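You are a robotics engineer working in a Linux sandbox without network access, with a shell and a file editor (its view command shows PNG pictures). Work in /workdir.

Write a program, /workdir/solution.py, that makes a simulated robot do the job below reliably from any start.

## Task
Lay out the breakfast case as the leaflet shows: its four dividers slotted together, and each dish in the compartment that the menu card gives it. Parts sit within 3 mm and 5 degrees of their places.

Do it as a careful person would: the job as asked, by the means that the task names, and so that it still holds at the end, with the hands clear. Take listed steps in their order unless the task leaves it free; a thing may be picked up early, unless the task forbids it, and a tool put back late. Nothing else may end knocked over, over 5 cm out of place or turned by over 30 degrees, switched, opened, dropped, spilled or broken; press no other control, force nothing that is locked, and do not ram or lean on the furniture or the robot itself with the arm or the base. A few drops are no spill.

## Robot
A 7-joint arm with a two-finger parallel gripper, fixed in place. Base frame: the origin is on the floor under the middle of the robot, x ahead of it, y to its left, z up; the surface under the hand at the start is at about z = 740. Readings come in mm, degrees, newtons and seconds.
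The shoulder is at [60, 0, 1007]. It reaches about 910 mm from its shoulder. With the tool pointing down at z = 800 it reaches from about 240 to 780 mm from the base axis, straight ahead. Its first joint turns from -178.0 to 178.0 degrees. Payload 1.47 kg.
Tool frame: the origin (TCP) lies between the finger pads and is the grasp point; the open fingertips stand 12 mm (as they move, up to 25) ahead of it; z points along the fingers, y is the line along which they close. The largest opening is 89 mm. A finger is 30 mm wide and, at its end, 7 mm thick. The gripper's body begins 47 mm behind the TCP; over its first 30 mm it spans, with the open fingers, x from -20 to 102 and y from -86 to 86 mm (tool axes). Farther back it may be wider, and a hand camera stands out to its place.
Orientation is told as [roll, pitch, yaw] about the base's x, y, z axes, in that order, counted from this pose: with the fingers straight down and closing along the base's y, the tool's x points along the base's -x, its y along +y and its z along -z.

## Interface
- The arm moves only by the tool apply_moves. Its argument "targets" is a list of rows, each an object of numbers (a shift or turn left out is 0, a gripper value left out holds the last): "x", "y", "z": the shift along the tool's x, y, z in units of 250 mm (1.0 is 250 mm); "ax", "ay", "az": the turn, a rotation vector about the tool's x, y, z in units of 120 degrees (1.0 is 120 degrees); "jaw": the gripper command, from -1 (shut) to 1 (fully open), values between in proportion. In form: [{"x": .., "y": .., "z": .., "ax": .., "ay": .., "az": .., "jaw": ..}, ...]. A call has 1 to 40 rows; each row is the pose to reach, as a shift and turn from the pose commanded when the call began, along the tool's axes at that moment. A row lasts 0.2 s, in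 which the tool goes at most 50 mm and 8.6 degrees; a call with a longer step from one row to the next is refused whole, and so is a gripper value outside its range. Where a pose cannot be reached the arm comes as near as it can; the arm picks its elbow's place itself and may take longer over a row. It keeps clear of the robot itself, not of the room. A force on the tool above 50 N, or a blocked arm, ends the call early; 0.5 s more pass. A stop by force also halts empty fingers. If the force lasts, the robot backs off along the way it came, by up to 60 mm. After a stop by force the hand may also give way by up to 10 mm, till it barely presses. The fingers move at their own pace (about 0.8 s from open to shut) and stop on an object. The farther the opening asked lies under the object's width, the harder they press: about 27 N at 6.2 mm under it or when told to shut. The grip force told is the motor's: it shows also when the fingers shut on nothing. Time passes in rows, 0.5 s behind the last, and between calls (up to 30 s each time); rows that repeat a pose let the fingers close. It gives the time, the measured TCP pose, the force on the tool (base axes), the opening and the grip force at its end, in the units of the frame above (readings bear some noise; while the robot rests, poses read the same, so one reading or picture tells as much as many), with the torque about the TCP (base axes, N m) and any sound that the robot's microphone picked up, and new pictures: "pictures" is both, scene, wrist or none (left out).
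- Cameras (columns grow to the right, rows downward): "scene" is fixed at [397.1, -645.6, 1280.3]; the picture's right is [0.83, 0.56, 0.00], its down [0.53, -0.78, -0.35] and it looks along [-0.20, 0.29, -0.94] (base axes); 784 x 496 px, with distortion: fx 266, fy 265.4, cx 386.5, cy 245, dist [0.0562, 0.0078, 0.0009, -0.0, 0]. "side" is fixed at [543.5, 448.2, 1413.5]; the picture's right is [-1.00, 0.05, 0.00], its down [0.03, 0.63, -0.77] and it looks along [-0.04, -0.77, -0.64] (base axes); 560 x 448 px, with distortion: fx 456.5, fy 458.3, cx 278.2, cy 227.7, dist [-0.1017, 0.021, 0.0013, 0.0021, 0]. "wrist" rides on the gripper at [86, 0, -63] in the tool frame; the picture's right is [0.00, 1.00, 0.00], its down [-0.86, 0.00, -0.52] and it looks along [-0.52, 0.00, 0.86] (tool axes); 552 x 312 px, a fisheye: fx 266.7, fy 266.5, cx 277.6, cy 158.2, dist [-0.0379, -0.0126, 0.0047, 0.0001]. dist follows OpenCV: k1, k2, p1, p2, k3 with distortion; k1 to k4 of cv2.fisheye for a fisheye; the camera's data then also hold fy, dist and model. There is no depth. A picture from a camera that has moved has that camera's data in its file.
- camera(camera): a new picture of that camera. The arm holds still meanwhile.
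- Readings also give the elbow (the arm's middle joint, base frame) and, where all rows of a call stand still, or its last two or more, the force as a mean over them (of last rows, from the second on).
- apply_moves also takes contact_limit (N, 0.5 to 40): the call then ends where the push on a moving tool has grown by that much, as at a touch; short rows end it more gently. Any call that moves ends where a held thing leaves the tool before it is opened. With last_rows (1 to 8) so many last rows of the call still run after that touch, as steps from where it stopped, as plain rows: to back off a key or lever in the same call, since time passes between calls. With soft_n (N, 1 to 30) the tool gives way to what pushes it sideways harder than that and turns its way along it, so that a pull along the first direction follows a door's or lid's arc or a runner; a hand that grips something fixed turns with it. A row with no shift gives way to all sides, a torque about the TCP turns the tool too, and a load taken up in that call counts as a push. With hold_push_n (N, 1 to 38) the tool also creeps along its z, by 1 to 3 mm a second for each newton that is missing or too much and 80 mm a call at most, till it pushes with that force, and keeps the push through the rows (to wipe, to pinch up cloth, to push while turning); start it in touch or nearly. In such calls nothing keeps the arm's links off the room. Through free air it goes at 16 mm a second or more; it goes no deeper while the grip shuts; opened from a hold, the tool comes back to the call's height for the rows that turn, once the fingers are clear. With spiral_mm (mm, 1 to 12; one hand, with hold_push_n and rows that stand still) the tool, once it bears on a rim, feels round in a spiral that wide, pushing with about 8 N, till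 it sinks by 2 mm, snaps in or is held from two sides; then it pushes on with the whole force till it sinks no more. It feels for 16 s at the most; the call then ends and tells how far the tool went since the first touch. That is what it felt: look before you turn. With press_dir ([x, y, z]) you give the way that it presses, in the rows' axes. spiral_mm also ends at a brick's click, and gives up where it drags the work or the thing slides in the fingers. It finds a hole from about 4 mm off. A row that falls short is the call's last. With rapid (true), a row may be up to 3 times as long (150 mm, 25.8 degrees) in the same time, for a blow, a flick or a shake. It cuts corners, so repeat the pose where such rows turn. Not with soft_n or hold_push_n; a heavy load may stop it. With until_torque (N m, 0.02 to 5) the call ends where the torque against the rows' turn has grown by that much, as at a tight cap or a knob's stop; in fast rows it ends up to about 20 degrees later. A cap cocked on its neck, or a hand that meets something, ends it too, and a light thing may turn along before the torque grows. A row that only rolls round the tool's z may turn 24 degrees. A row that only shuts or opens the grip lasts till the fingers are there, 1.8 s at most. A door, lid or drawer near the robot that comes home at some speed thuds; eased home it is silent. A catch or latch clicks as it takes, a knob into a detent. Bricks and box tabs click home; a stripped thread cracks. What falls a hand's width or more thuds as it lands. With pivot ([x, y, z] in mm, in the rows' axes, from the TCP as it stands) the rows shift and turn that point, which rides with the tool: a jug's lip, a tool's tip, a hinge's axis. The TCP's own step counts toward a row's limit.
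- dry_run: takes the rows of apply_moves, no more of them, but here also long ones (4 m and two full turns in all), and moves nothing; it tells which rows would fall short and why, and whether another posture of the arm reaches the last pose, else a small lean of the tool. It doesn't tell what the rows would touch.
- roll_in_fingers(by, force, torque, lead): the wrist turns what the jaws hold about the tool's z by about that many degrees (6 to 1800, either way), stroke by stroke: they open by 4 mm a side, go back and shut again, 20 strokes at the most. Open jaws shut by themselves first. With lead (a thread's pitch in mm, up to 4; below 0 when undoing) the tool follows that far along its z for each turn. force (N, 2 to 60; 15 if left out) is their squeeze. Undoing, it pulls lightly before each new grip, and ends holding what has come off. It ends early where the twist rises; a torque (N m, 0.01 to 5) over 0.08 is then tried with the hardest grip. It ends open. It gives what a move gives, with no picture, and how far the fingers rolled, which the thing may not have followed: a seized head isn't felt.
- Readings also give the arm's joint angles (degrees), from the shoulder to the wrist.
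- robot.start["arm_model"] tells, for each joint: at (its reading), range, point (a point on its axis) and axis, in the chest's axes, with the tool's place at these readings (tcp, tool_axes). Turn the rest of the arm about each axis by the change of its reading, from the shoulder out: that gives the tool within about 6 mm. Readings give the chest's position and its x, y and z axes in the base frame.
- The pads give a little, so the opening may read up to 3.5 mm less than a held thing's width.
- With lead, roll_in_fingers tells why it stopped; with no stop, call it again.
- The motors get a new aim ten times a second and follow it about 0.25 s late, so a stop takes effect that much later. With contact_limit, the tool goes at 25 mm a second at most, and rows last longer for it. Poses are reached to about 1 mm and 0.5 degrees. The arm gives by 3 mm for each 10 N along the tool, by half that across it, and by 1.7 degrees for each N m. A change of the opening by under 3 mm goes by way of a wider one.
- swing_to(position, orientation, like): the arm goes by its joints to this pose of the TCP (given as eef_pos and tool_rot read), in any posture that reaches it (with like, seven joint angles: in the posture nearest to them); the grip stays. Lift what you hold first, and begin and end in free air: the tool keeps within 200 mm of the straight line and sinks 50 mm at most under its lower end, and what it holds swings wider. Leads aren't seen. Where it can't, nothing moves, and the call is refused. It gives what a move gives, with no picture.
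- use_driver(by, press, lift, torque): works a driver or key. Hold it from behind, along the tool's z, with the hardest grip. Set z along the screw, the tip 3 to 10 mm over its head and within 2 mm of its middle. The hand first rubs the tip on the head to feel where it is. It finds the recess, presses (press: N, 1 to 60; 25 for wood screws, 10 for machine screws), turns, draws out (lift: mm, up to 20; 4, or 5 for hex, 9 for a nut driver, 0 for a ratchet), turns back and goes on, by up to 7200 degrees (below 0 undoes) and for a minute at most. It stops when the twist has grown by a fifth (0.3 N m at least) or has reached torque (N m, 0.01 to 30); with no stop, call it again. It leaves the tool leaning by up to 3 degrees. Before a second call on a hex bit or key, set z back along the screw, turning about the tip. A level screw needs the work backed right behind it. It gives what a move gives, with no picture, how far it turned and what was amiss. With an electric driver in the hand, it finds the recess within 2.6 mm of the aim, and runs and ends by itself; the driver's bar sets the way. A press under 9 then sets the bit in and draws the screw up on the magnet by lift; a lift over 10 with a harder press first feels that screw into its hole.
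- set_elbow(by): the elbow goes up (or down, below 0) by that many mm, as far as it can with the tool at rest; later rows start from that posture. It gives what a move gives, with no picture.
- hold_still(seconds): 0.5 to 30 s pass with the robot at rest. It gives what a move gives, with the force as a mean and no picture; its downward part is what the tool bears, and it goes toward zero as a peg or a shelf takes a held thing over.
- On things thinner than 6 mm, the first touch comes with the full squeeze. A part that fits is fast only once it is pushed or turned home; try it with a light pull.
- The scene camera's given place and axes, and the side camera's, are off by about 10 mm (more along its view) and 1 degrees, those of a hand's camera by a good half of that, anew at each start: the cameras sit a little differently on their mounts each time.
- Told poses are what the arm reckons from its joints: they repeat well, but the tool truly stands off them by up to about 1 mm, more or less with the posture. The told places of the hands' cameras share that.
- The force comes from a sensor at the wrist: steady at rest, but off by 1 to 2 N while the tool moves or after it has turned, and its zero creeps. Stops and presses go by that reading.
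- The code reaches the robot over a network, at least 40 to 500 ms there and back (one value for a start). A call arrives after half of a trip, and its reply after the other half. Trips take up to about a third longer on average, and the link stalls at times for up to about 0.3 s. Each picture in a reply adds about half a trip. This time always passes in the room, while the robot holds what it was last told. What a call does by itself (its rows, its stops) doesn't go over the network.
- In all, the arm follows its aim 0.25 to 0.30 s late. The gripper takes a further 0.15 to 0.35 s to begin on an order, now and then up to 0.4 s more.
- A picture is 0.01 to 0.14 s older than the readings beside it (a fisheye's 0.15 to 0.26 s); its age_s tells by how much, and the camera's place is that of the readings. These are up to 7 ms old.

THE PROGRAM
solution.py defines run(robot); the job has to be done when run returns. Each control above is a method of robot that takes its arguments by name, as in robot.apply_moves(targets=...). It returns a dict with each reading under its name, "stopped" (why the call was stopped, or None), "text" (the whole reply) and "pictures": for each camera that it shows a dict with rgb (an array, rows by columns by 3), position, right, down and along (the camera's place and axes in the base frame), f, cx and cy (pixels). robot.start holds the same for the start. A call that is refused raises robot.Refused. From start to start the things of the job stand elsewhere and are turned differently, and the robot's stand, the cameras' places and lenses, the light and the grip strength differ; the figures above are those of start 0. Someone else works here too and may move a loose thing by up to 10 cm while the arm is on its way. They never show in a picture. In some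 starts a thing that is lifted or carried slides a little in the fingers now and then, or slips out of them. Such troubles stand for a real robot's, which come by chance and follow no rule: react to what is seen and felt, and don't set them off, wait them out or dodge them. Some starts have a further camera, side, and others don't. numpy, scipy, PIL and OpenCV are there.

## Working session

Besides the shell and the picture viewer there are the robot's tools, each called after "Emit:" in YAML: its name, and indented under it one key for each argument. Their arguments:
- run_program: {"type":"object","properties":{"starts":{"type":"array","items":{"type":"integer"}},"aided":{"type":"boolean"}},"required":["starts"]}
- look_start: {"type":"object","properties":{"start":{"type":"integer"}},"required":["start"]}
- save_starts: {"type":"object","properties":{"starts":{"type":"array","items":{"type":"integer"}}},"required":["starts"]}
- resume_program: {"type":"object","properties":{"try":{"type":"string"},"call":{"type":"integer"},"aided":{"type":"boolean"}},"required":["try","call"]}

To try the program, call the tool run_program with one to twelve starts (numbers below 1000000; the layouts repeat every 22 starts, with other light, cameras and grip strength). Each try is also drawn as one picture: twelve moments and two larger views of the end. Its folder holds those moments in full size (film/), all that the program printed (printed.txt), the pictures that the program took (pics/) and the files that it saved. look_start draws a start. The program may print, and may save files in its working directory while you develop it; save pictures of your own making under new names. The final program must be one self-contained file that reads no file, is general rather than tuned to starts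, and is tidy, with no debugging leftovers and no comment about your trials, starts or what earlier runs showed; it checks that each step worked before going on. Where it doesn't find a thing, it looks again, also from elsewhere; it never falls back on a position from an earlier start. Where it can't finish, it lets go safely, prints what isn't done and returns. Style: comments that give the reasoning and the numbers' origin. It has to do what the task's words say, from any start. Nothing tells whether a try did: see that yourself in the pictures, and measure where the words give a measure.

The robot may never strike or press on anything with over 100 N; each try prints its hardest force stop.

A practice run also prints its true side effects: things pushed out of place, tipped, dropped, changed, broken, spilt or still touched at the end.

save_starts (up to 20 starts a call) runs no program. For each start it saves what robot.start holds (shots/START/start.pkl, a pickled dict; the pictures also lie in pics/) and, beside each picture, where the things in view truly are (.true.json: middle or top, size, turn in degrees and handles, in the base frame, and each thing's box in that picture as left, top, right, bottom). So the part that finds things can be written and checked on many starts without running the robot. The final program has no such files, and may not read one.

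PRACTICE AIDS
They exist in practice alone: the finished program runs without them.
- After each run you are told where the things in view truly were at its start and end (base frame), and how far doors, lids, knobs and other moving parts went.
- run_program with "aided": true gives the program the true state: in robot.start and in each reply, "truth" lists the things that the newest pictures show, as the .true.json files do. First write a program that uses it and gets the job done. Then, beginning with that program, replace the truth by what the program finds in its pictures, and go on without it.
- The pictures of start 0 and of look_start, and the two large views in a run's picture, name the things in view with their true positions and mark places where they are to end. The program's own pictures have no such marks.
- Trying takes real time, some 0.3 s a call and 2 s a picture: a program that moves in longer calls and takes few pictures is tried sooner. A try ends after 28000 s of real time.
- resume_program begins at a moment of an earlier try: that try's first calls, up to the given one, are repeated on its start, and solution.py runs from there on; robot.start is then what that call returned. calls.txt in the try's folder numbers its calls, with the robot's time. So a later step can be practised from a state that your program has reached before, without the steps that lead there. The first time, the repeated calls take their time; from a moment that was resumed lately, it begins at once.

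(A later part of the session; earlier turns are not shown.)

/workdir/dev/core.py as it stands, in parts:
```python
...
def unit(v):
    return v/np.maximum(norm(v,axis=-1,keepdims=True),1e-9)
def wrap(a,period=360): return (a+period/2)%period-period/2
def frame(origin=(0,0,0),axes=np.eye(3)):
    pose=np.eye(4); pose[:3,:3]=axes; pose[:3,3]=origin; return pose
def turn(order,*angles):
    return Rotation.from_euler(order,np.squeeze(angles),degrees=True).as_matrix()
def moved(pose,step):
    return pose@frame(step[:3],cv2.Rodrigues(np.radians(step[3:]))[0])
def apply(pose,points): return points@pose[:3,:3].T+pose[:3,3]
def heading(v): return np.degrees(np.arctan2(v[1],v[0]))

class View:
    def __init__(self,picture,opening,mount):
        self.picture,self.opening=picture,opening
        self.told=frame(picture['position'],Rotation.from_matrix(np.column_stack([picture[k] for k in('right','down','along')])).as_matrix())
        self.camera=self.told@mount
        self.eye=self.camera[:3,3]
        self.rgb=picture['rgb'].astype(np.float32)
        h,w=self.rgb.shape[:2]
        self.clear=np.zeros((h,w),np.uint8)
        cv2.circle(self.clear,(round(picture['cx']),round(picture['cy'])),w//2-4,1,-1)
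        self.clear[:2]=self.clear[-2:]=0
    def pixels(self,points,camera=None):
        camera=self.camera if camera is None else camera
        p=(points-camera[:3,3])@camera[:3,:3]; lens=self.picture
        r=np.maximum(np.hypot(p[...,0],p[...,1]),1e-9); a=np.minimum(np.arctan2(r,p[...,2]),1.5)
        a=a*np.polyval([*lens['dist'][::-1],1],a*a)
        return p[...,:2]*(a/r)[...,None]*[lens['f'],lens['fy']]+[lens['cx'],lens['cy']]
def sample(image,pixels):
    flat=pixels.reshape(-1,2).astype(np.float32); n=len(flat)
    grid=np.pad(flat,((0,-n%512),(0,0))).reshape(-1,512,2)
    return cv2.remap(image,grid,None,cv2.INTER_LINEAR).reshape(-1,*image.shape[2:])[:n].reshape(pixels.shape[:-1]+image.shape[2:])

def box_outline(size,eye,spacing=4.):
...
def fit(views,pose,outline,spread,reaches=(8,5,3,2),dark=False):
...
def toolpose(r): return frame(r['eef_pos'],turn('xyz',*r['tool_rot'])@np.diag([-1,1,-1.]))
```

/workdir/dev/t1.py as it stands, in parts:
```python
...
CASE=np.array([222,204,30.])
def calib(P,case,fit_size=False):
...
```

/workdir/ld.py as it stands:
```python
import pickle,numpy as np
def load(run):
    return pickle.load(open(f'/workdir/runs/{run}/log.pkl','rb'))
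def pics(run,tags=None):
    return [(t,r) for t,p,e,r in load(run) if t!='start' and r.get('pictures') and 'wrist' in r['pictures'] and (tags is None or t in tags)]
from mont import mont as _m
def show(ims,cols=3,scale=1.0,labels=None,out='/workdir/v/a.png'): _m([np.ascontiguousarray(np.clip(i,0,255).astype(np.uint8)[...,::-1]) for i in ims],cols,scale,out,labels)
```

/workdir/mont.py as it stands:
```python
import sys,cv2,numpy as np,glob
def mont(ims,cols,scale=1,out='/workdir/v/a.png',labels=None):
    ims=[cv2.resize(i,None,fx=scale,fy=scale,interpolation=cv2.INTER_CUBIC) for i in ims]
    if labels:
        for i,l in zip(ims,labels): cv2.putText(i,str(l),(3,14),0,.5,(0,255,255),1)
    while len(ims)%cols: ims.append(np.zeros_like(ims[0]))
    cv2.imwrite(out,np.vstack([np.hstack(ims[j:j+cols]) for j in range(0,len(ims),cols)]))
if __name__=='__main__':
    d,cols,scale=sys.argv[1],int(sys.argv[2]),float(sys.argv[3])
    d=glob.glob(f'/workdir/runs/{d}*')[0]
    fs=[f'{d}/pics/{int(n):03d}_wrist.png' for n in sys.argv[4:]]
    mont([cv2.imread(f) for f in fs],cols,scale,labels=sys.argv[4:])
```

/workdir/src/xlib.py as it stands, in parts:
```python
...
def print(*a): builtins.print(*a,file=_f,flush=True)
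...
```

View /workdir/v/a.png

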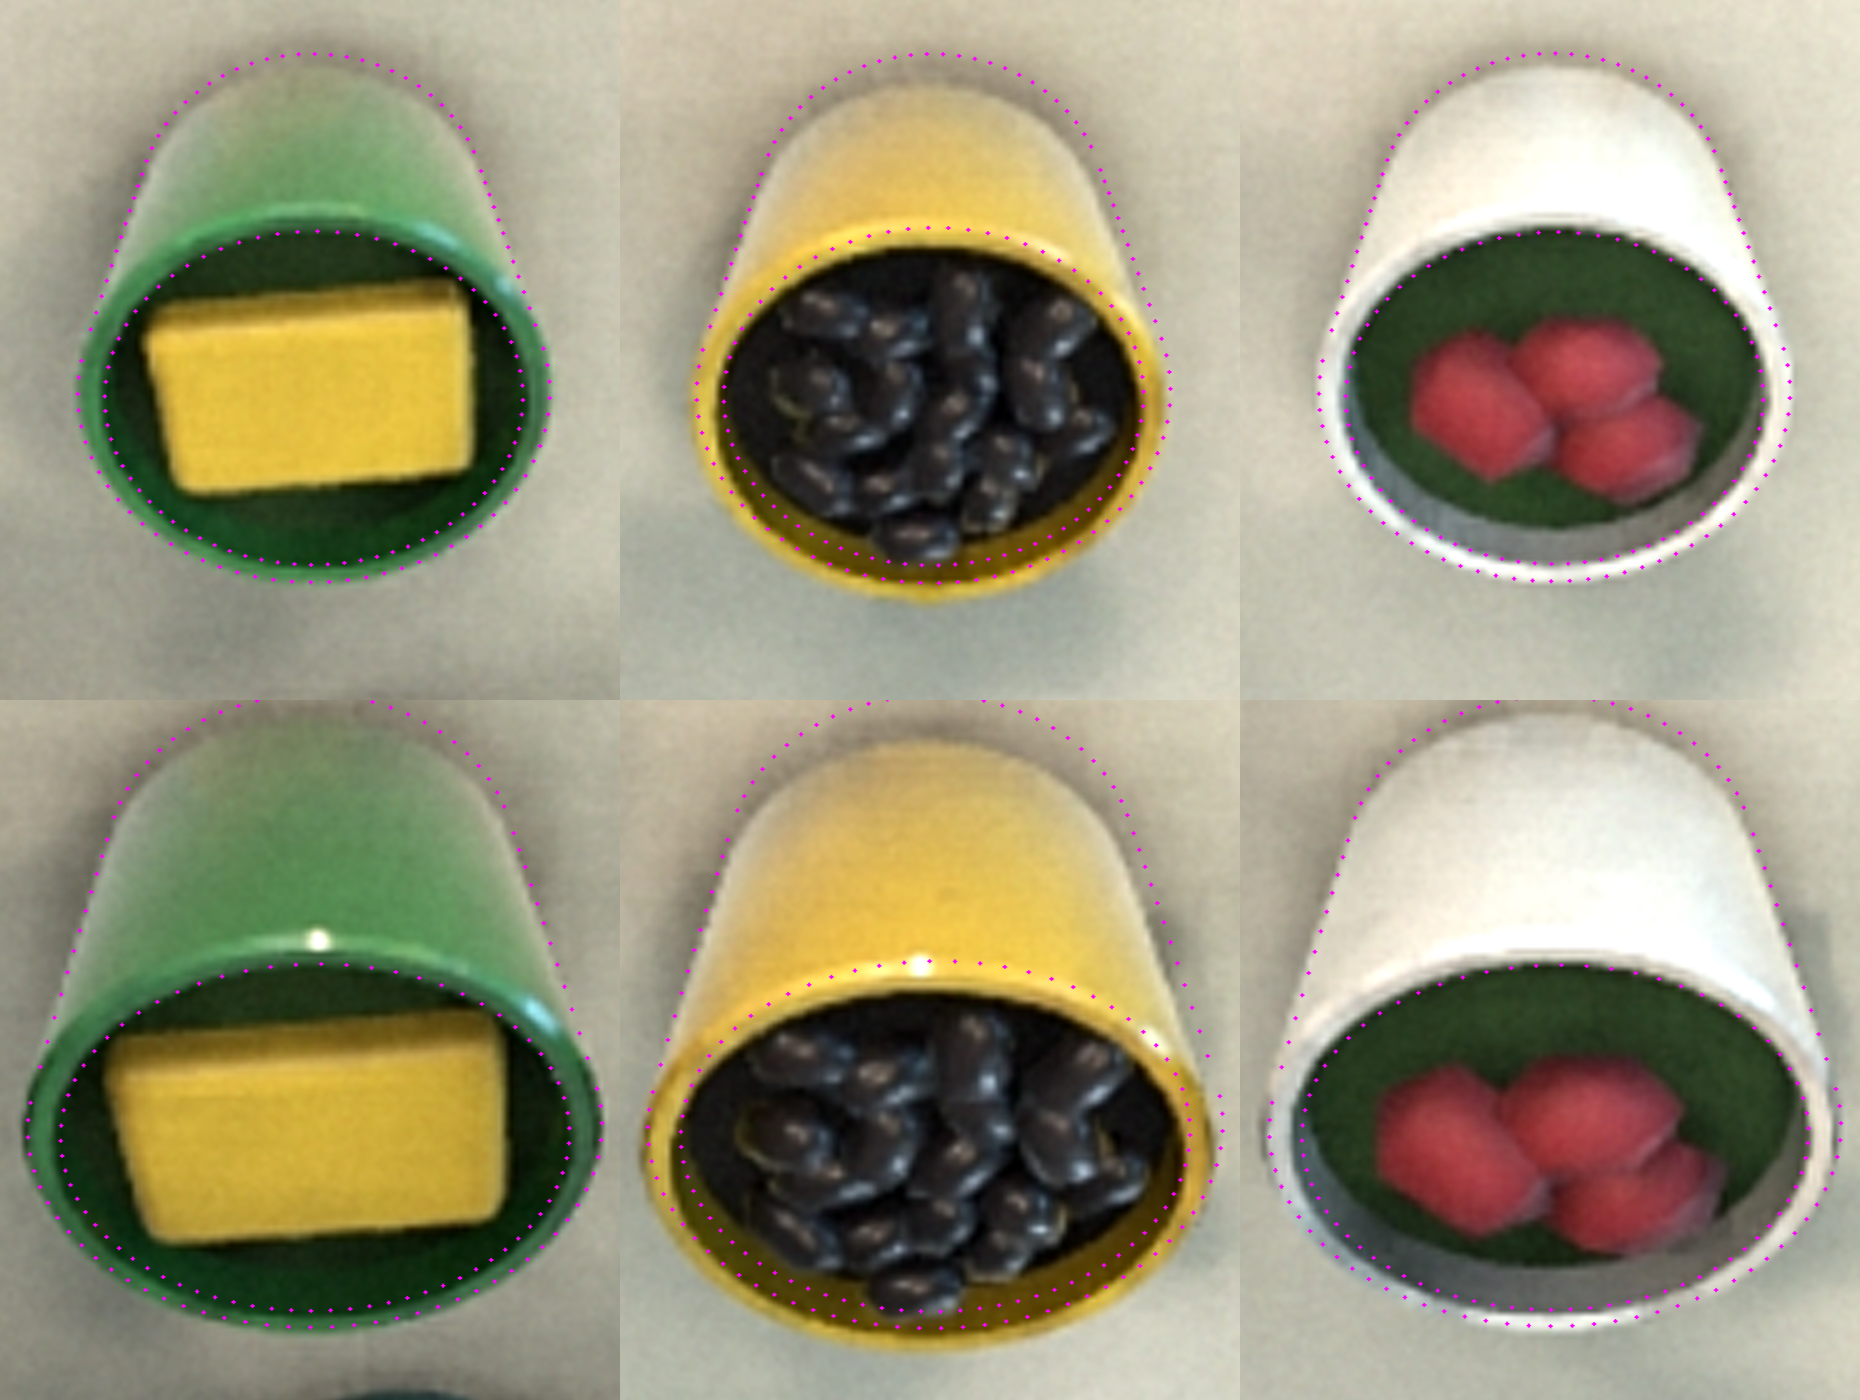

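```bash
cd /workdir/dev && python3 - <<'E'
s=open('core.py').read()
a=s.index('class View'); b=s.index('    def pixels')
s=s[:a]+'''CAM_IN_TOOL=frame([85.7,0,-63.2],np.array([[0,-.8554,-.5179],[1,0,0],[0,-.5179,.8554]]))
def tip_ahead(opening): return np.interp(opening,[0,24,44,70,89],[24.5,25,23.7,19,12])
def grid(*axes): return np.stack(np.meshgrid(*axes,indexing='ij'),-1).reshape(-1,len(axes)).astype(float)
class View:
    def __init__(self,picture,opening,mount):
        self.picture,self.opening=picture,opening
        self.told=frame(picture['position'],Rotation.from_matrix(np.column_stack([picture[k] for k in('right','down','along')])).as_matrix())
        self.camera=self.told@mount
        self.tool=self.told@inv(CAM_IN_TOOL)
        self.eye=self.camera[:3,3]
        rgb=picture['rgb'].astype(np.float32)
        h,w=rgb.shape[:2]
        self.clear=np.zeros((h,w),np.uint8)
        cv2.circle(self.clear,(round(picture['cx']),round(picture['cy'])),w//2-4,1,-1)
        self.clear[:2]=self.clear[-2:]=0
        tip,half=tip_ahead(opening),opening/2
        for side in(-1,1):
            for part in (grid([-16,16],[half-1,half+8],[tip+1,tip-32]),grid([-8,8],[half,half+15],[tip-5,tip-60]),
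                         np.vstack([grid([-16,16],[half+1,half+20],[tip-31,tip-80]),grid([-16,16],[half+55],[tip-62,tip-90])])):
                hull=cv2.convexHull(self.pixels(apply(self.tool,part*[1,side,1])).round().astype(np.int32))
                cv2.fillConvexPoly(self.clear,hull,0)
        seen=rgb[::3,::3][self.clear[::3,::3]>0]
        pale=seen[seen.min(1)>.7*np.percentile(seen.min(1),92)]
        self.white=np.median(pale,0)
        self.rgb=rgb*(160/self.white)
        self.hsv=cv2.cvtColor(cv2.GaussianBlur(rgb/self.white,(0,0),.7),cv2.COLOR_RGB2HSV)
'''+s[b:]
open('core.py','w').write(s)
E
cat > t5.py <<'E'
from core import *; from dr import *
from collections import defaultdict
S=defaultdict(list); CT=[]
a=np.linspace(0,2*np.pi,24,endpoint=False); ring=np.column_stack([np.cos(a),np.sin(a),0*a])
def add(n,v,p):
    if not len(p): return
    px=v.pixels(p); ok=sample(v.clear,px)>0; px=px[ok].round().astype(int)
    S[n].append(v.hsv[px[:,1],px[:,0]])
for R in RUNS:
    m,case=MOUNTS[R]
    for t,r in pics(R,['survey','dish','dishlow','rack','case']):
        v=View(r['pictures']['wrist'],r['gripper_width'],m); CT.append(inv(toolpose(r))@v.told)
        for o in r['truth']:
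            n=o['name']; p=frame(o['centre'],turn('z',o['yaw']))
            if norm((p[:3,3]-v.eye)[:2])>300 or o['tilt']>3: continue
            if 'dish' in n and o['centre'][2]<765:
                c=n.split()[0]; e=unit(apply(inv(p),v.eye)); f=ring[ring@e>.25]
                add(c+' wall',v,apply(p,np.vstack([f*25+[0,0,z] for z in(-10,0,10)])))
                add(c+' rim',v,apply(p,ring*24.7+[0,0,22.5]))
                add(c+' food',v,apply(p,np.vstack([ring[::2]*10,ring[::4]*4])+[0,0,21.5]))
                add(c+' gap',v,apply(p,ring*21+[0,0,22.5]))
                add('around',v,apply(p,ring[ring@e<0]*32+[0,0,22.5]))
            elif n.endswith('divider') and t in('survey','rack'): add(n,v,apply(p,grid(np.linspace(-90,90,20),[0],[12])))
            elif 'holder' in n: add(n,v,apply(p,grid(np.linspace(-50,50,8),[0,-52,52],[8]) if o['size'][0]<o['size'][1] else grid([0,-52,52],np.linspace(-50,50,8),[8])))
            elif 'case' in n and t in('survey','case'):
                add('floor',v,apply(case,grid(np.linspace(-70,70,6),np.linspace(-70,70,6),[-7])))
                add('rim',v,apply(case,np.vstack([grid(np.linspace(-100,100,10),[-99,99],[15]),grid([-108,108],np.linspace(-90,90,10),[15])])))
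CT=np.array(CT); print(CT.mean(0).round(4),CT.std(0)[:3,3])
for n in sorted(S):
    d=np.vstack(S[n]); h=np.degrees(np.angle(np.mean(d[:,1]*np.exp(1j*np.radians(d[:,0])))))
    print('%-20s'%n,'H',(h+np.percentile(wrap(d[:,0]-h),[10,50,90])).round().astype(int),'S',np.percentile(d[:,1],[10,50,90]).round(2),'V',np.percentile(d[:,2],[10,50,90]).round(2))
E
time python3 t5.py
```

```text
[[ -0.0002  -0.8559  -0.5171  86.1452]
 [  1.      -0.0003   0.0001   0.1683]
 [ -0.0002  -0.5171   0.8559 -63.4964]
 [  0.       0.       0.       1.    ]] [0.95162311 0.99605424 0.27792812]
around               H [ 12  52 207] S [0.01 0.03 0.09] V [0.68 0.91 1.11]
blue food            H [ 26 144 219] S [0.01 0.04 0.1 ] V [0.84 1.08 1.22]
blue gap             H [-138 -132  -80] S [0.15 0.44 0.79] V [0.15 0.3  0.62]
blue rim             H [-137 -134 -126] S [0.18 0.44 0.65] V [0.37 0.65 0.89]
blue wall            H [-141 -132 -115] S [0.05 0.25 0.5 ] V [0.44 0.65 0.88]
brown food           H [-150 -140 -108] S [0.02 0.05 0.09] V [0.73 0.9  1.04]
brown gap            H [-138   -6   26] S [0.02 0.07 0.24] V [0.26 0.5  0.82]
brown rim            H [-7 17 25] S [0.05 0.18 0.34] V [0.32 0.5  0.73]
brown wall           H [17 23 43] S [0.03 0.13 0.33] V [0.38 0.55 0.81]
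divider holder       H [30 33 38] S [0.17 0.23 0.29] V [0.71 0.83 1.07]
floor                H [0 4 5] S [0.5  0.62 0.68] V [0.58 0.67 0.77]
green food           H [45 47 49] S [0.48 0.65 0.68] V [0.99 1.16 1.29]
green gap            H [ 63 111 132] S [0.32 0.52 0.71] V [0.19 0.31 0.54]
green rim            H [106 131 144] S [0.13 0.32 0.51] V [0.38 0.61 0.81]
green wall           H [ 75 122 142] S [0.04 0.12 0.29] V [0.4  0.71 0.88]
long red divider     H [1 4 9] S [0.39 0.53 0.62] V [0.51 0.62 0.72]
orange food          H [105 121 145] S [0.21 0.29 0.4 ] V [0.35 0.47 0.62]
orange gap           H [19 27 84] S [0.25 0.58 0.87] V [0.13 0.33 0.66]
orange rim           H [16 20 24] S [0.26 0.5  0.75] V [0.44 0.77 1.06]
orange wall          H [16 20 24] S [0.1  0.33 0.62] V [0.49 0.77 1.01]
pink food            H [ 90  95 103] S [0.4  0.5  0.62] V [0.4  0.57 0.75]
pink gap             H [-22  49  92] S [0.16 0.29 0.54] V [0.22 0.38 0.62]
pink rim             H [-40 -23  -1] S [0.1  0.19 0.26] V [0.55 0.84 1.07]
pink wall            H [-46 -18   3] S [0.05 0.12 0.23] V [0.59 0.86 1.04]
purple food          H [46 48 51] S [0.57 0.69 0.77] V [0.68 0.94 1.12]
purple gap           H [-88  23  42] S [0.2  0.42 0.67] V [0.27 0.39 0.54]
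purple rim           H [-106  -95  -48] S [0.12 0.3  0.46] V [0.37 0.62 0.84]
purple wall          H [-122  -99  -67] S [0.04 0.15 0.35] V [0.47 0.7  0.89]
rim                  H [-150  -96   14] S [0.03 0.09 0.21] V [0.2  0.28 0.51]
short black divider  H [-150 -111   35] S [0.03 0.1  0.2 ] V [0.22 0.28 0.4 ]
teal food            H [ 9 13 15] S [0.41 0.53 0.61] V [0.68 0.85 1.02]
teal gap             H [  7  18 191] S [0.1  0.34 0.59] V [0.2  0.37 0.67]
teal rim             H [-196 -172 -162] S [0.08 0.29 0.49] V [0.34 0.61 0.87]
teal wall            H [-207 -176 -168] S [0.04 0.2  0.47] V [0.41 0.59 0.81]
white food           H [-12  -8   6] S [0.4  0.57 0.63] V [0.3  0.61 0.77]
white gap            H [ 39 130 214] S [0.05 0.15 0.38] V [0.23 0.4  0.75]
white rim            H [-193 -146 -109] S [0.02 0.07 0.13] V [0.58 0.94 1.23]
white wall           H [-304 -149    1] S [0.01 0.05 0.14] V [0.62 0.86 1.09]
yellow food          H [-145 -128  -84] S [0.07 0.14 0.28] V [0.12 0.22 0.37]
yellow gap           H [34 45 53] S [0.17 0.59 0.86] V [0.1  0.3  0.69]
yellow rim           H [42 46 50] S [0.25 0.49 0.73] V [0.45 0.83 1.08]
yellow wall          H [39 45 53] S [0.1  0.3  0.61] V [0.58 0.8  1.02]
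real	0m3.859s
user	0m3.569s
sys	0m0.321s
```

```bash
cd /workdir/dev && cat > t6.py <<'E'
from core import *; from dr import *
for R in RUNS:
    CT=[];D=[]
    for t,r in pics(R):
        pc=r['pictures']['wrist']; T=toolpose(r); CT.append(apply(inv(T),pc['position'])); D.append(pc['position']-apply(T,np.array([86,0,-63.4])))
    CT=np.array(CT); D=np.array(D); print(R,CT.mean(0).round(2),CT.std(0).round(2),'base',D.mean(0).round(2),D.std(0).round(2))
R=RUNS[7]
for t,r in pics(R)[:33:2]:
    pc=r['pictures']['wrist']; T=toolpose(r); print(t,r['eef_pos'],r['tool_rot'],(pc['position']-apply(T,np.array([86,0,-63.4]))).round(1))
E
python3 t6.py
```

```text
009_start44 [ 86.3    0.29 -63.42] [0.74 0.6  0.19] base [-1.01 -0.01 -0.  ] [0.24 0.17 0.17]
009_start45 [ 85.81   0.35 -63.56] [0.74 1.28 0.28] base [-1.23  0.87  0.14] [0.22 0.24 0.22]
009_start47 [ 86.48  -0.06 -63.32] [0.55 0.99 0.34] base [ 1.22 -0.14  0.04] [0.21 0.24 0.17]
009_start50 [ 86.21   0.68 -63.54] [0.65 0.99 0.23] base [-1.3  -0.44  0.11] [0.19 0.2  0.17]
009_start52 [ 85.68  -0.4  -63.5 ] [1.27 0.82 0.32] base [0.67 1.41 0.16] [0.27 0.31 0.2 ]
009_start53 [ 86.6    0.71 -63.63] [0.87 1.11 0.31] base [-1.53  0.65  0.17] [0.32 0.24 0.19]
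009_start54 [ 86.36   0.41 -63.59] [0.99 1.02 0.27] base [-1.17 -0.94  0.17] [0.21 0.21 0.23]
009_start58 [ 85.65   0.07 -63.47] [0.97 0.69 0.19] base [-0.24  1.19  0.07] [0.19 0.22 0.16]
009_start59 [ 86.62   0.   -63.43] [1.07 0.62 0.3 ] base [ 0.27 -1.33  0.09] [0.25 0.26 0.18]
009_start62 [ 86.58  -0.2  -63.43] [0.69 1.42 0.34] base [ 1.19 -1.15  0.16] [0.33 0.21 0.27]
009_start63 [ 86.07   0.32 -63.44] [0.5  0.95 0.26] base [-1.01  0.34  0.02] [0.22 0.29 0.23]
009_start65 [ 85.86  -0.22 -63.44] [0.85 0.5  0.17] base [0.05 0.97 0.05] [0.21 0.25 0.16]
survey [399.6, 339.6, 1099.9] [0.1, 27.9, -134.9] [-0.2  1.6  0.1]
survey [494.4, -202.7, 1099.9] [0.0, 28.0, 154.9] [-0.1  1.5  0. ]
boards [394.7, -397.8, 1050.4] [0.0, 54.9, 129.8] [-0.2  0.9  0.3]
boards [549.4, 177.4, 1050.3] [0.1, 54.9, -160.2] [-0.1  1.4  0.5]
case [627.5, 89.3, 859.8] [0.2, -0.1, 89.1] [-0.2  1.2  0.2]
case [657.7, 118.3, 860.6] [0.1, 0.2, 179.0] [-0.2  1.   0. ]
case [627.9, 149.4, 860.0] [0.1, -0.2, -91.1] [-0.5  1.4 -0.1]
racklow [471.1, 403.5, 809.8] [0.2, 0.0, -66.9] [-0.5  1.5  0.1]
over [651.0, 85.3, 849.6] [0.3, 0.0, 179.1] [0.1 1.3 0.1]
after [650.9, 85.8, 860.4] [0.2, 0.1, 179.1] [0.  1.2 0.1]
racklow [518.6, 423.9, 809.5] [-0.1, 0.0, -67.0] [-0.3  1.3  0.1]
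over [652.6, 151.1, 850.0] [-0.2, 0.1, 179.1] [-0.1  1.2  0.2]
after [653.4, 151.6, 861.6] [-0.3, 0.2, 179.1] [ 0.   1.  -0.1]
racklow [571.6, 431.5, 810.0] [0.1, -0.1, -67.1] [-0.4  1.5 -0. ]
over [663.9, 129.5, 849.6] [0.0, 0.1, -91.0] [-0.2  1.2  0.1]
after [664.2, 130.0, 860.2] [0.1, 0.0, -91.0] [0.  1.4 0. ]
dishlow [679.6, -279.5, 825.2] [0.0, 0.0, 65.8] [-0.5  1.1 -0.2]
```

```bash
cd /workdir/dev && cat > t7.py <<'E'
from t1 import *; from dr import *
import copy
C=frame([86,0,-63.4],np.array([[0,-.8559,-.5171],[1,0,0],[0,-.5171,.8559]]))
for mode in 'abc':
    allm=[]; PV=[]; E=[]; mounts={}
    for R in RUNS:
        P=pics(R,['survey','case'])
        for t,r in P:
            pc=r['pictures']['wrist']; T=toolpose(r); K=T@C
            if mode=='b': pc['position']=K[:3,3]; pc['right'],pc['down'],pc['along']=K[:3,:3].T
            if mode=='c': pc['position']=T[:3,3]+np.column_stack([pc[k] for k in('right','down','along')])@C[:3,:3].T@C[:3,3]
        t=[o for _,r in P for o in r['truth'] if 'case' in o['name']][0]
        x,pose,miss,W,V,M=calib(P,frame(t['centre'],turn('z',t['yaw'])))
        mounts[R]=(moved(np.eye(4),x[:6]),pose)
        allm.append(np.median(abs(miss[W>.5]))); E.append(x[6:8])
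        for v in V[4:]:
            def ol(e): o=box_outline(CASE,e); return o[o[:,0,2]>14.9]
            q,ok=fit([v],pose,ol,[5,5,5,0,0,2],(3,2),True); d=inv(pose)@q
            PV.append([*(v.tool[:3,:3].T@(q-pose)[:3,3]),heading(d[:3,0]),v.tool[2,3]])
    PV=np.array(PV); hi=PV[:,4]>900
    print(mode,np.round(allm,2),'vs truth',np.std(E,0).round(2),'\n  hi',PV[hi].mean(0).round(2),PV[hi].std(0).round(2),'\n  lo',PV[~hi].mean(0).round(2),PV[~hi].std(0).round(2))
E
python3 t7.py
```

```text
a [0.26 0.17 0.19 0.26 0.19 0.27 0.27 0.19 0.24 0.37 0.2  0.17] vs truth [0.74 1.27] 
  hi [  0.16   0.01  -0.37   0.02 930.28] [0.55 0.3  0.56 0.14 0.36] 
  lo [  0.18   0.11   0.01   0.03 860.03] [1.09 0.51 0.55 0.17 0.37]
b [0.22 0.26 0.22 0.21 0.23 0.29 0.26 0.25 0.2  0.28 0.16 0.21] vs truth [0.42 0.53] 
  hi [  0.24  -0.01  -0.42   0.01 930.2 ] [0.51 0.32 0.62 0.13 0.35] 
  lo [  0.03   0.12   0.04   0.04 859.93] [0.79 0.56 0.64 0.17 0.37]
c [0.22 0.13 0.19 0.22 0.19 0.27 0.25 0.2  0.23 0.29 0.2  0.19] vs truth [0.37 0.53] 
  hi [  0.31  -0.01  -0.45   0.01 930.2 ] [0.51 0.31 0.6  0.15 0.35] 
  lo [  0.1    0.08   0.07   0.02 859.93] [0.77 0.55 0.59 0.18 0.37]
```

```bash
cd /workdir/dev && python3 - <<'E'
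s=open('../ld.py').read()
s=s.replace("    return pickle.load(open(f'/workdir/runs/{run}/log.pkl','rb'))","""    L=pickle.load(open(f'/workdir/runs/{run}/log.pkl','rb'))
    C=np.array([[0,-.8559,-.5171],[1,0,0],[0,-.5171,.8559]])
    for t,p,e,r in L:
        pc=(r.get('pictures') or {}).get('wrist')
        if pc: pc['position']=np.array(r['eef_pos'])+np.column_stack([pc[k] for k in('right','down','along')])@C.T@[86,0,-63.4]
    return L""")
open('../ld.py','w').write(s)
s=open('core.py').read()
s=s.replace("frame([85.7,0,-63.2],np.array([[0,-.8554,-.5179],[1,0,0],[0,-.5179,.8554]]))","frame([86,0,-63.4],np.array([[0,-.8559,-.5171],[1,0,0],[0,-.5171,.8559]]))")
open('core.py','w').write(s)
E
python3 t1.py >/dev/null; cat > t8.py <<'E'
from core import *; from dr import *
def rect(v,pose,xs,ys,z): return sample(v.rgb,v.pixels(apply(pose,grid(xs,ys,[z]).reshape(len(xs),len(ys),3))))
prof={0:[],1:[]}; ims=[]
for R in RUNS:
    m,case=MOUNTS[R]
    for t,r in pics(R,['case'])[1::2]:
        v=View(r['pictures']['wrist'],r['gripper_width'],m)
        for k in range(4):
            p=case@frame(axes=turn('z',90*k)); e=apply(inv(p),v.eye); h=CASE[k%2]/2
            if abs(e[0])<30:
                prof[k%2].append(np.median(rect(v,p,np.arange(h-12,h+4,.25),np.arange(-20,20,1.)+np.sign(e[1])*65,15).mean(-1),1))
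for k in prof:
    g=np.diff(np.median(prof[k],0)); xs=np.arange(-12,4,.25)[:-1]+.125
    print(k,[(xs[i],g[i].round(1)) for i in range(1,len(g)-1) if g[i]>g[i-1] and g[i]>g[i+1] and g[i]>1.5])
for R in ('009_start58','009_start63','009_start65'):
    m,case=MOUNTS[R]
    for t,r in [pics(R,['over'])[i] for i in (1,5)]+pics(R,['case'])[1:4:2]:
        v=View(r['pictures']['wrist'],r['gripper_width'],m)
        p=case if apply(inv(case),v.eye)[0]>0 else case@frame(axes=turn('z',180))
        im=np.sqrt(rect(v,p,np.arange(90,115,.125),np.arange(-50,50,.125),12)/255)*300
        im[::40,::40]=(0,255,0); ims.append(im)
show(ims,2)
E
python3 t8.py
```

```text
Traceback (most recent call last):
  File "/workdir/dev/t8.py", line 9, in <module>
    p=case@frame(axes=turn('z',90*k)); e=apply(inv(p),v.eye); h=CASE[k%2]/2
                                                                ^^^^
NameError: name 'CASE' is not defined
```

View /workdir/v/a.png

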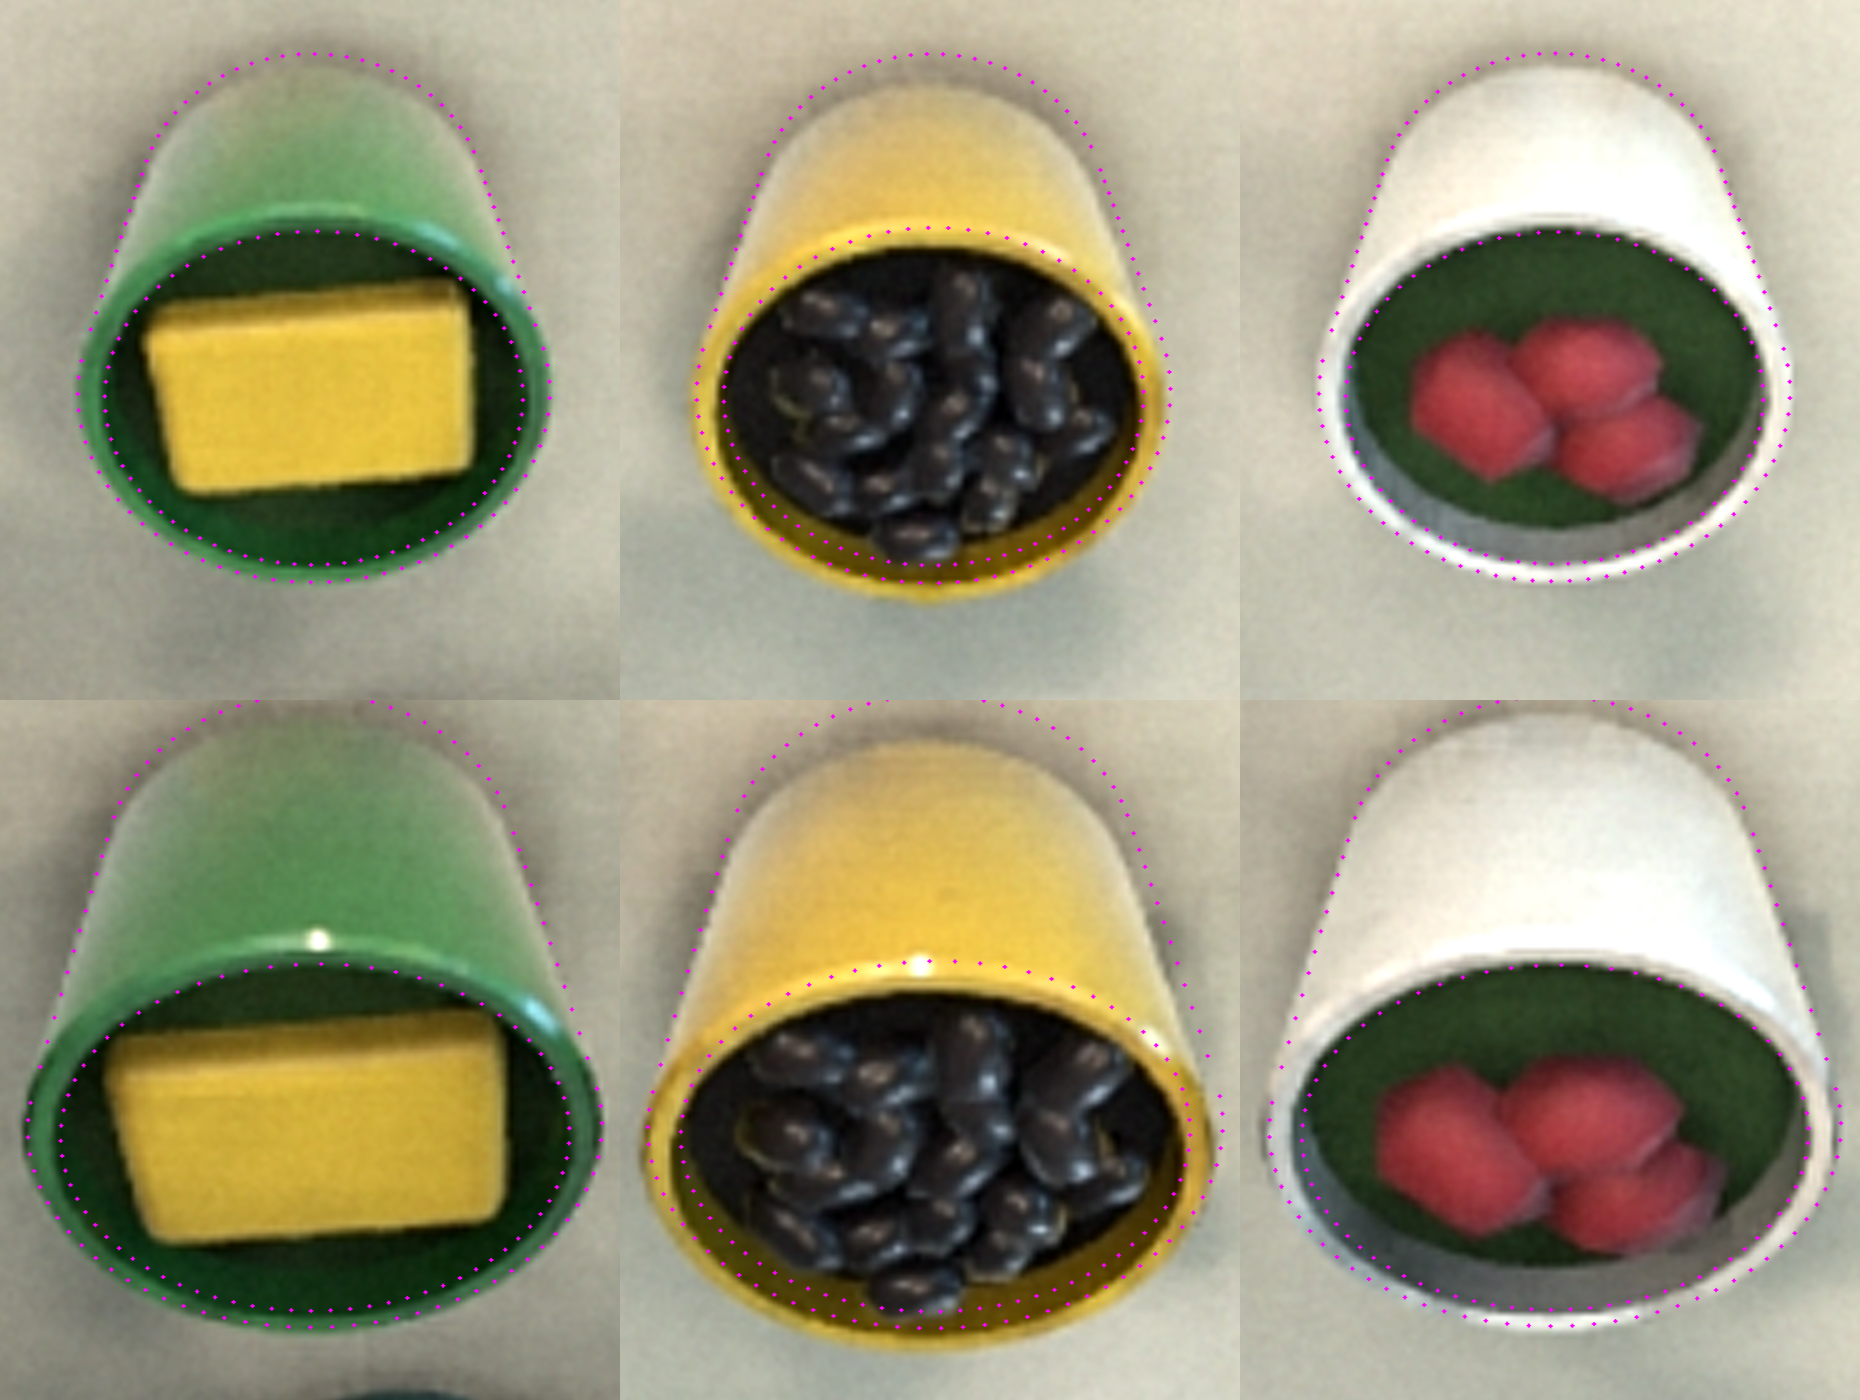

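```bash
cd /workdir/dev && echo "CASE=np.array([222,204,30.])" >> core.py && python3 t8.py && python3 -c "
import cv2;a=cv2.imread('../v/a.png');cv2.imwrite('../v/a.png',cv2.resize(a,None,fx=.75,fy=.75,interpolation=cv2.INTER_AREA))"
```

```text
0 [(np.float64(-7.125), np.float32(2.4)), (np.float64(-6.625), np.float32(4.4)), (np.float64(-5.875), np.float32(3.7)), (np.float64(-0.125), np.float32(11.6)), (np.float64(0.375), np.float32(9.9)), (np.float64(0.875), np.float32(9.8))]
1 [(np.float64(-6.375), np.float32(4.5)), (np.float64(-5.625), np.float32(3.4)), (np.float64(-0.125), np.float32(12.4)), (np.float64(0.375), np.float32(13.7)), (np.float64(1.125), np.float32(2.7))]
```

View /workdir/v/a.png

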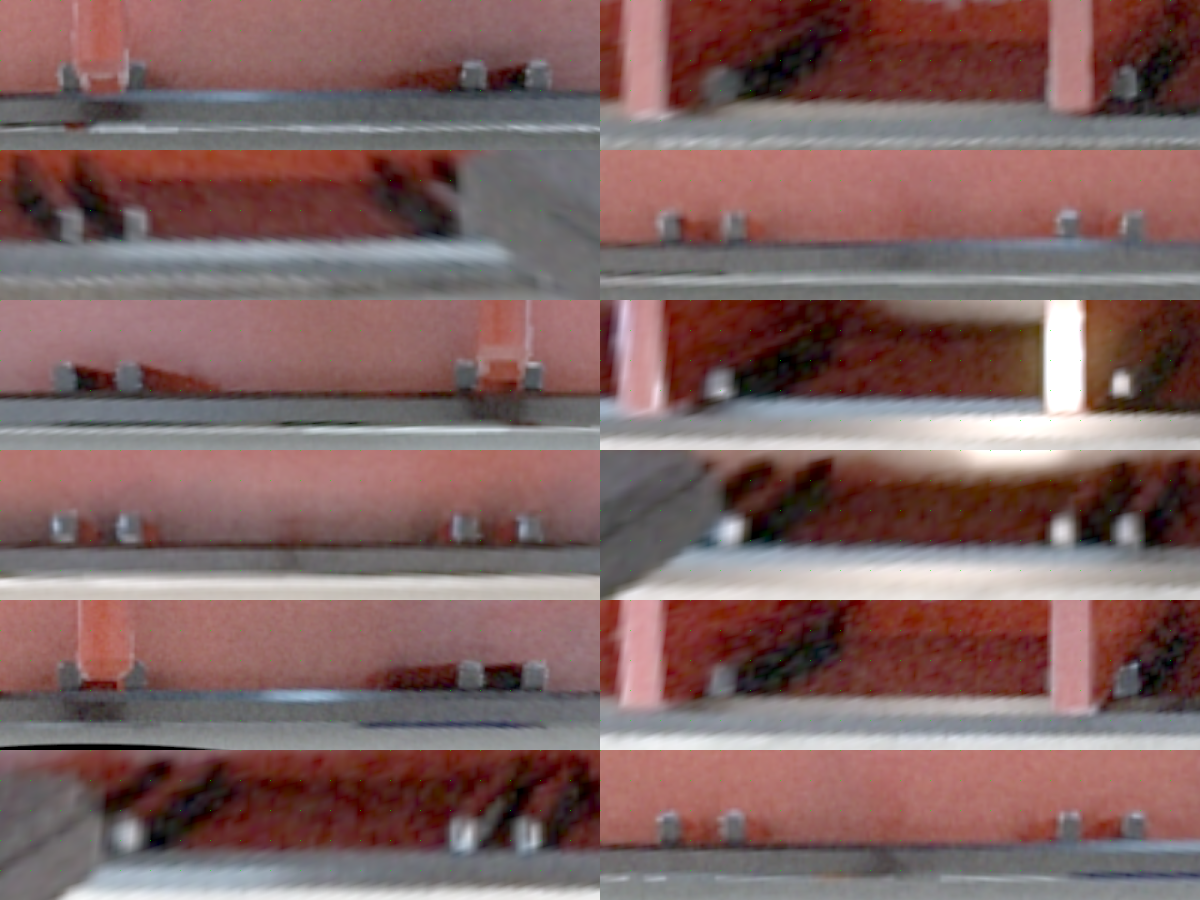

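```bash
cd /workdir/dev && cat > t9.py <<'E'
from core import *; from dr import *
out=[]
for R,k in (('009_start58',(5,6)),('009_start63',(5,6))):
    m,case=MOUNTS[R]; P=pics(R); row=[]
    for name,i,W,L in (('menu card',k[0],180,210),('leaflet',k[1],420,297)):
        r=P[i][1]; v=View(r['pictures']['wrist'],r['gripper_width'],m)
        o=[o for t,q in P for o in q['truth'] if o['name']==name][0]; print(o)
        p=frame([*o['centre'][:2],740],turn('z',o['yaw']))@frame([0,-o['size'][1]/2,0],turn('x',62))
        ys=np.arange(310,-10,-.5); xs=np.arange(-W/2-10,W/2+10,.5)
        im=sample(v.rgb,v.pixels(apply(p,grid(ys,xs,[0])[:,[1,0,2]].reshape(len(ys),len(xs),3))))*1.2
        for y in range(0,301,50): im[int((310-y)*2),::3]=(255,0,0)
        for x in range(-200,201,50):
            if abs(x)<W/2: im[::3,int((x-xs[0])*2)]=(255,0,0)
        row.append(im)
    out.append(np.hstack(row))
show(out,1)
E
python3 t9.py
```

```text
{'name': 'menu card', 'centre': [873.0, -240.0, 834.0], 'size': [180.0, 135.0, 187.0], 'yaw': -121.0, 'tilt': 0, 'foot_top_z': [740.0, 927.0]}
{'name': 'leaflet', 'centre': [854.0, 186.0, 873.0], 'size': [420.0, 193.0, 265.0], 'yaw': -90.0, 'tilt': 0, 'foot_top_z': [740.0, 1005.0]}
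{'name': 'menu card', 'centre': [795.0, -250.0, 834.0], 'size': [180.0, 135.0, 187.0], 'yaw': -97.0, 'tilt': 0, 'foot_top_z': [740.0, 927.0]}
{'name': 'leaflet', 'centre': [887.0, 122.0, 873.0], 'size': [420.0, 193.0, 265.0], 'yaw': -92.0, 'tilt': 0, 'foot_top_z': [740.0, 1005.0]}
```

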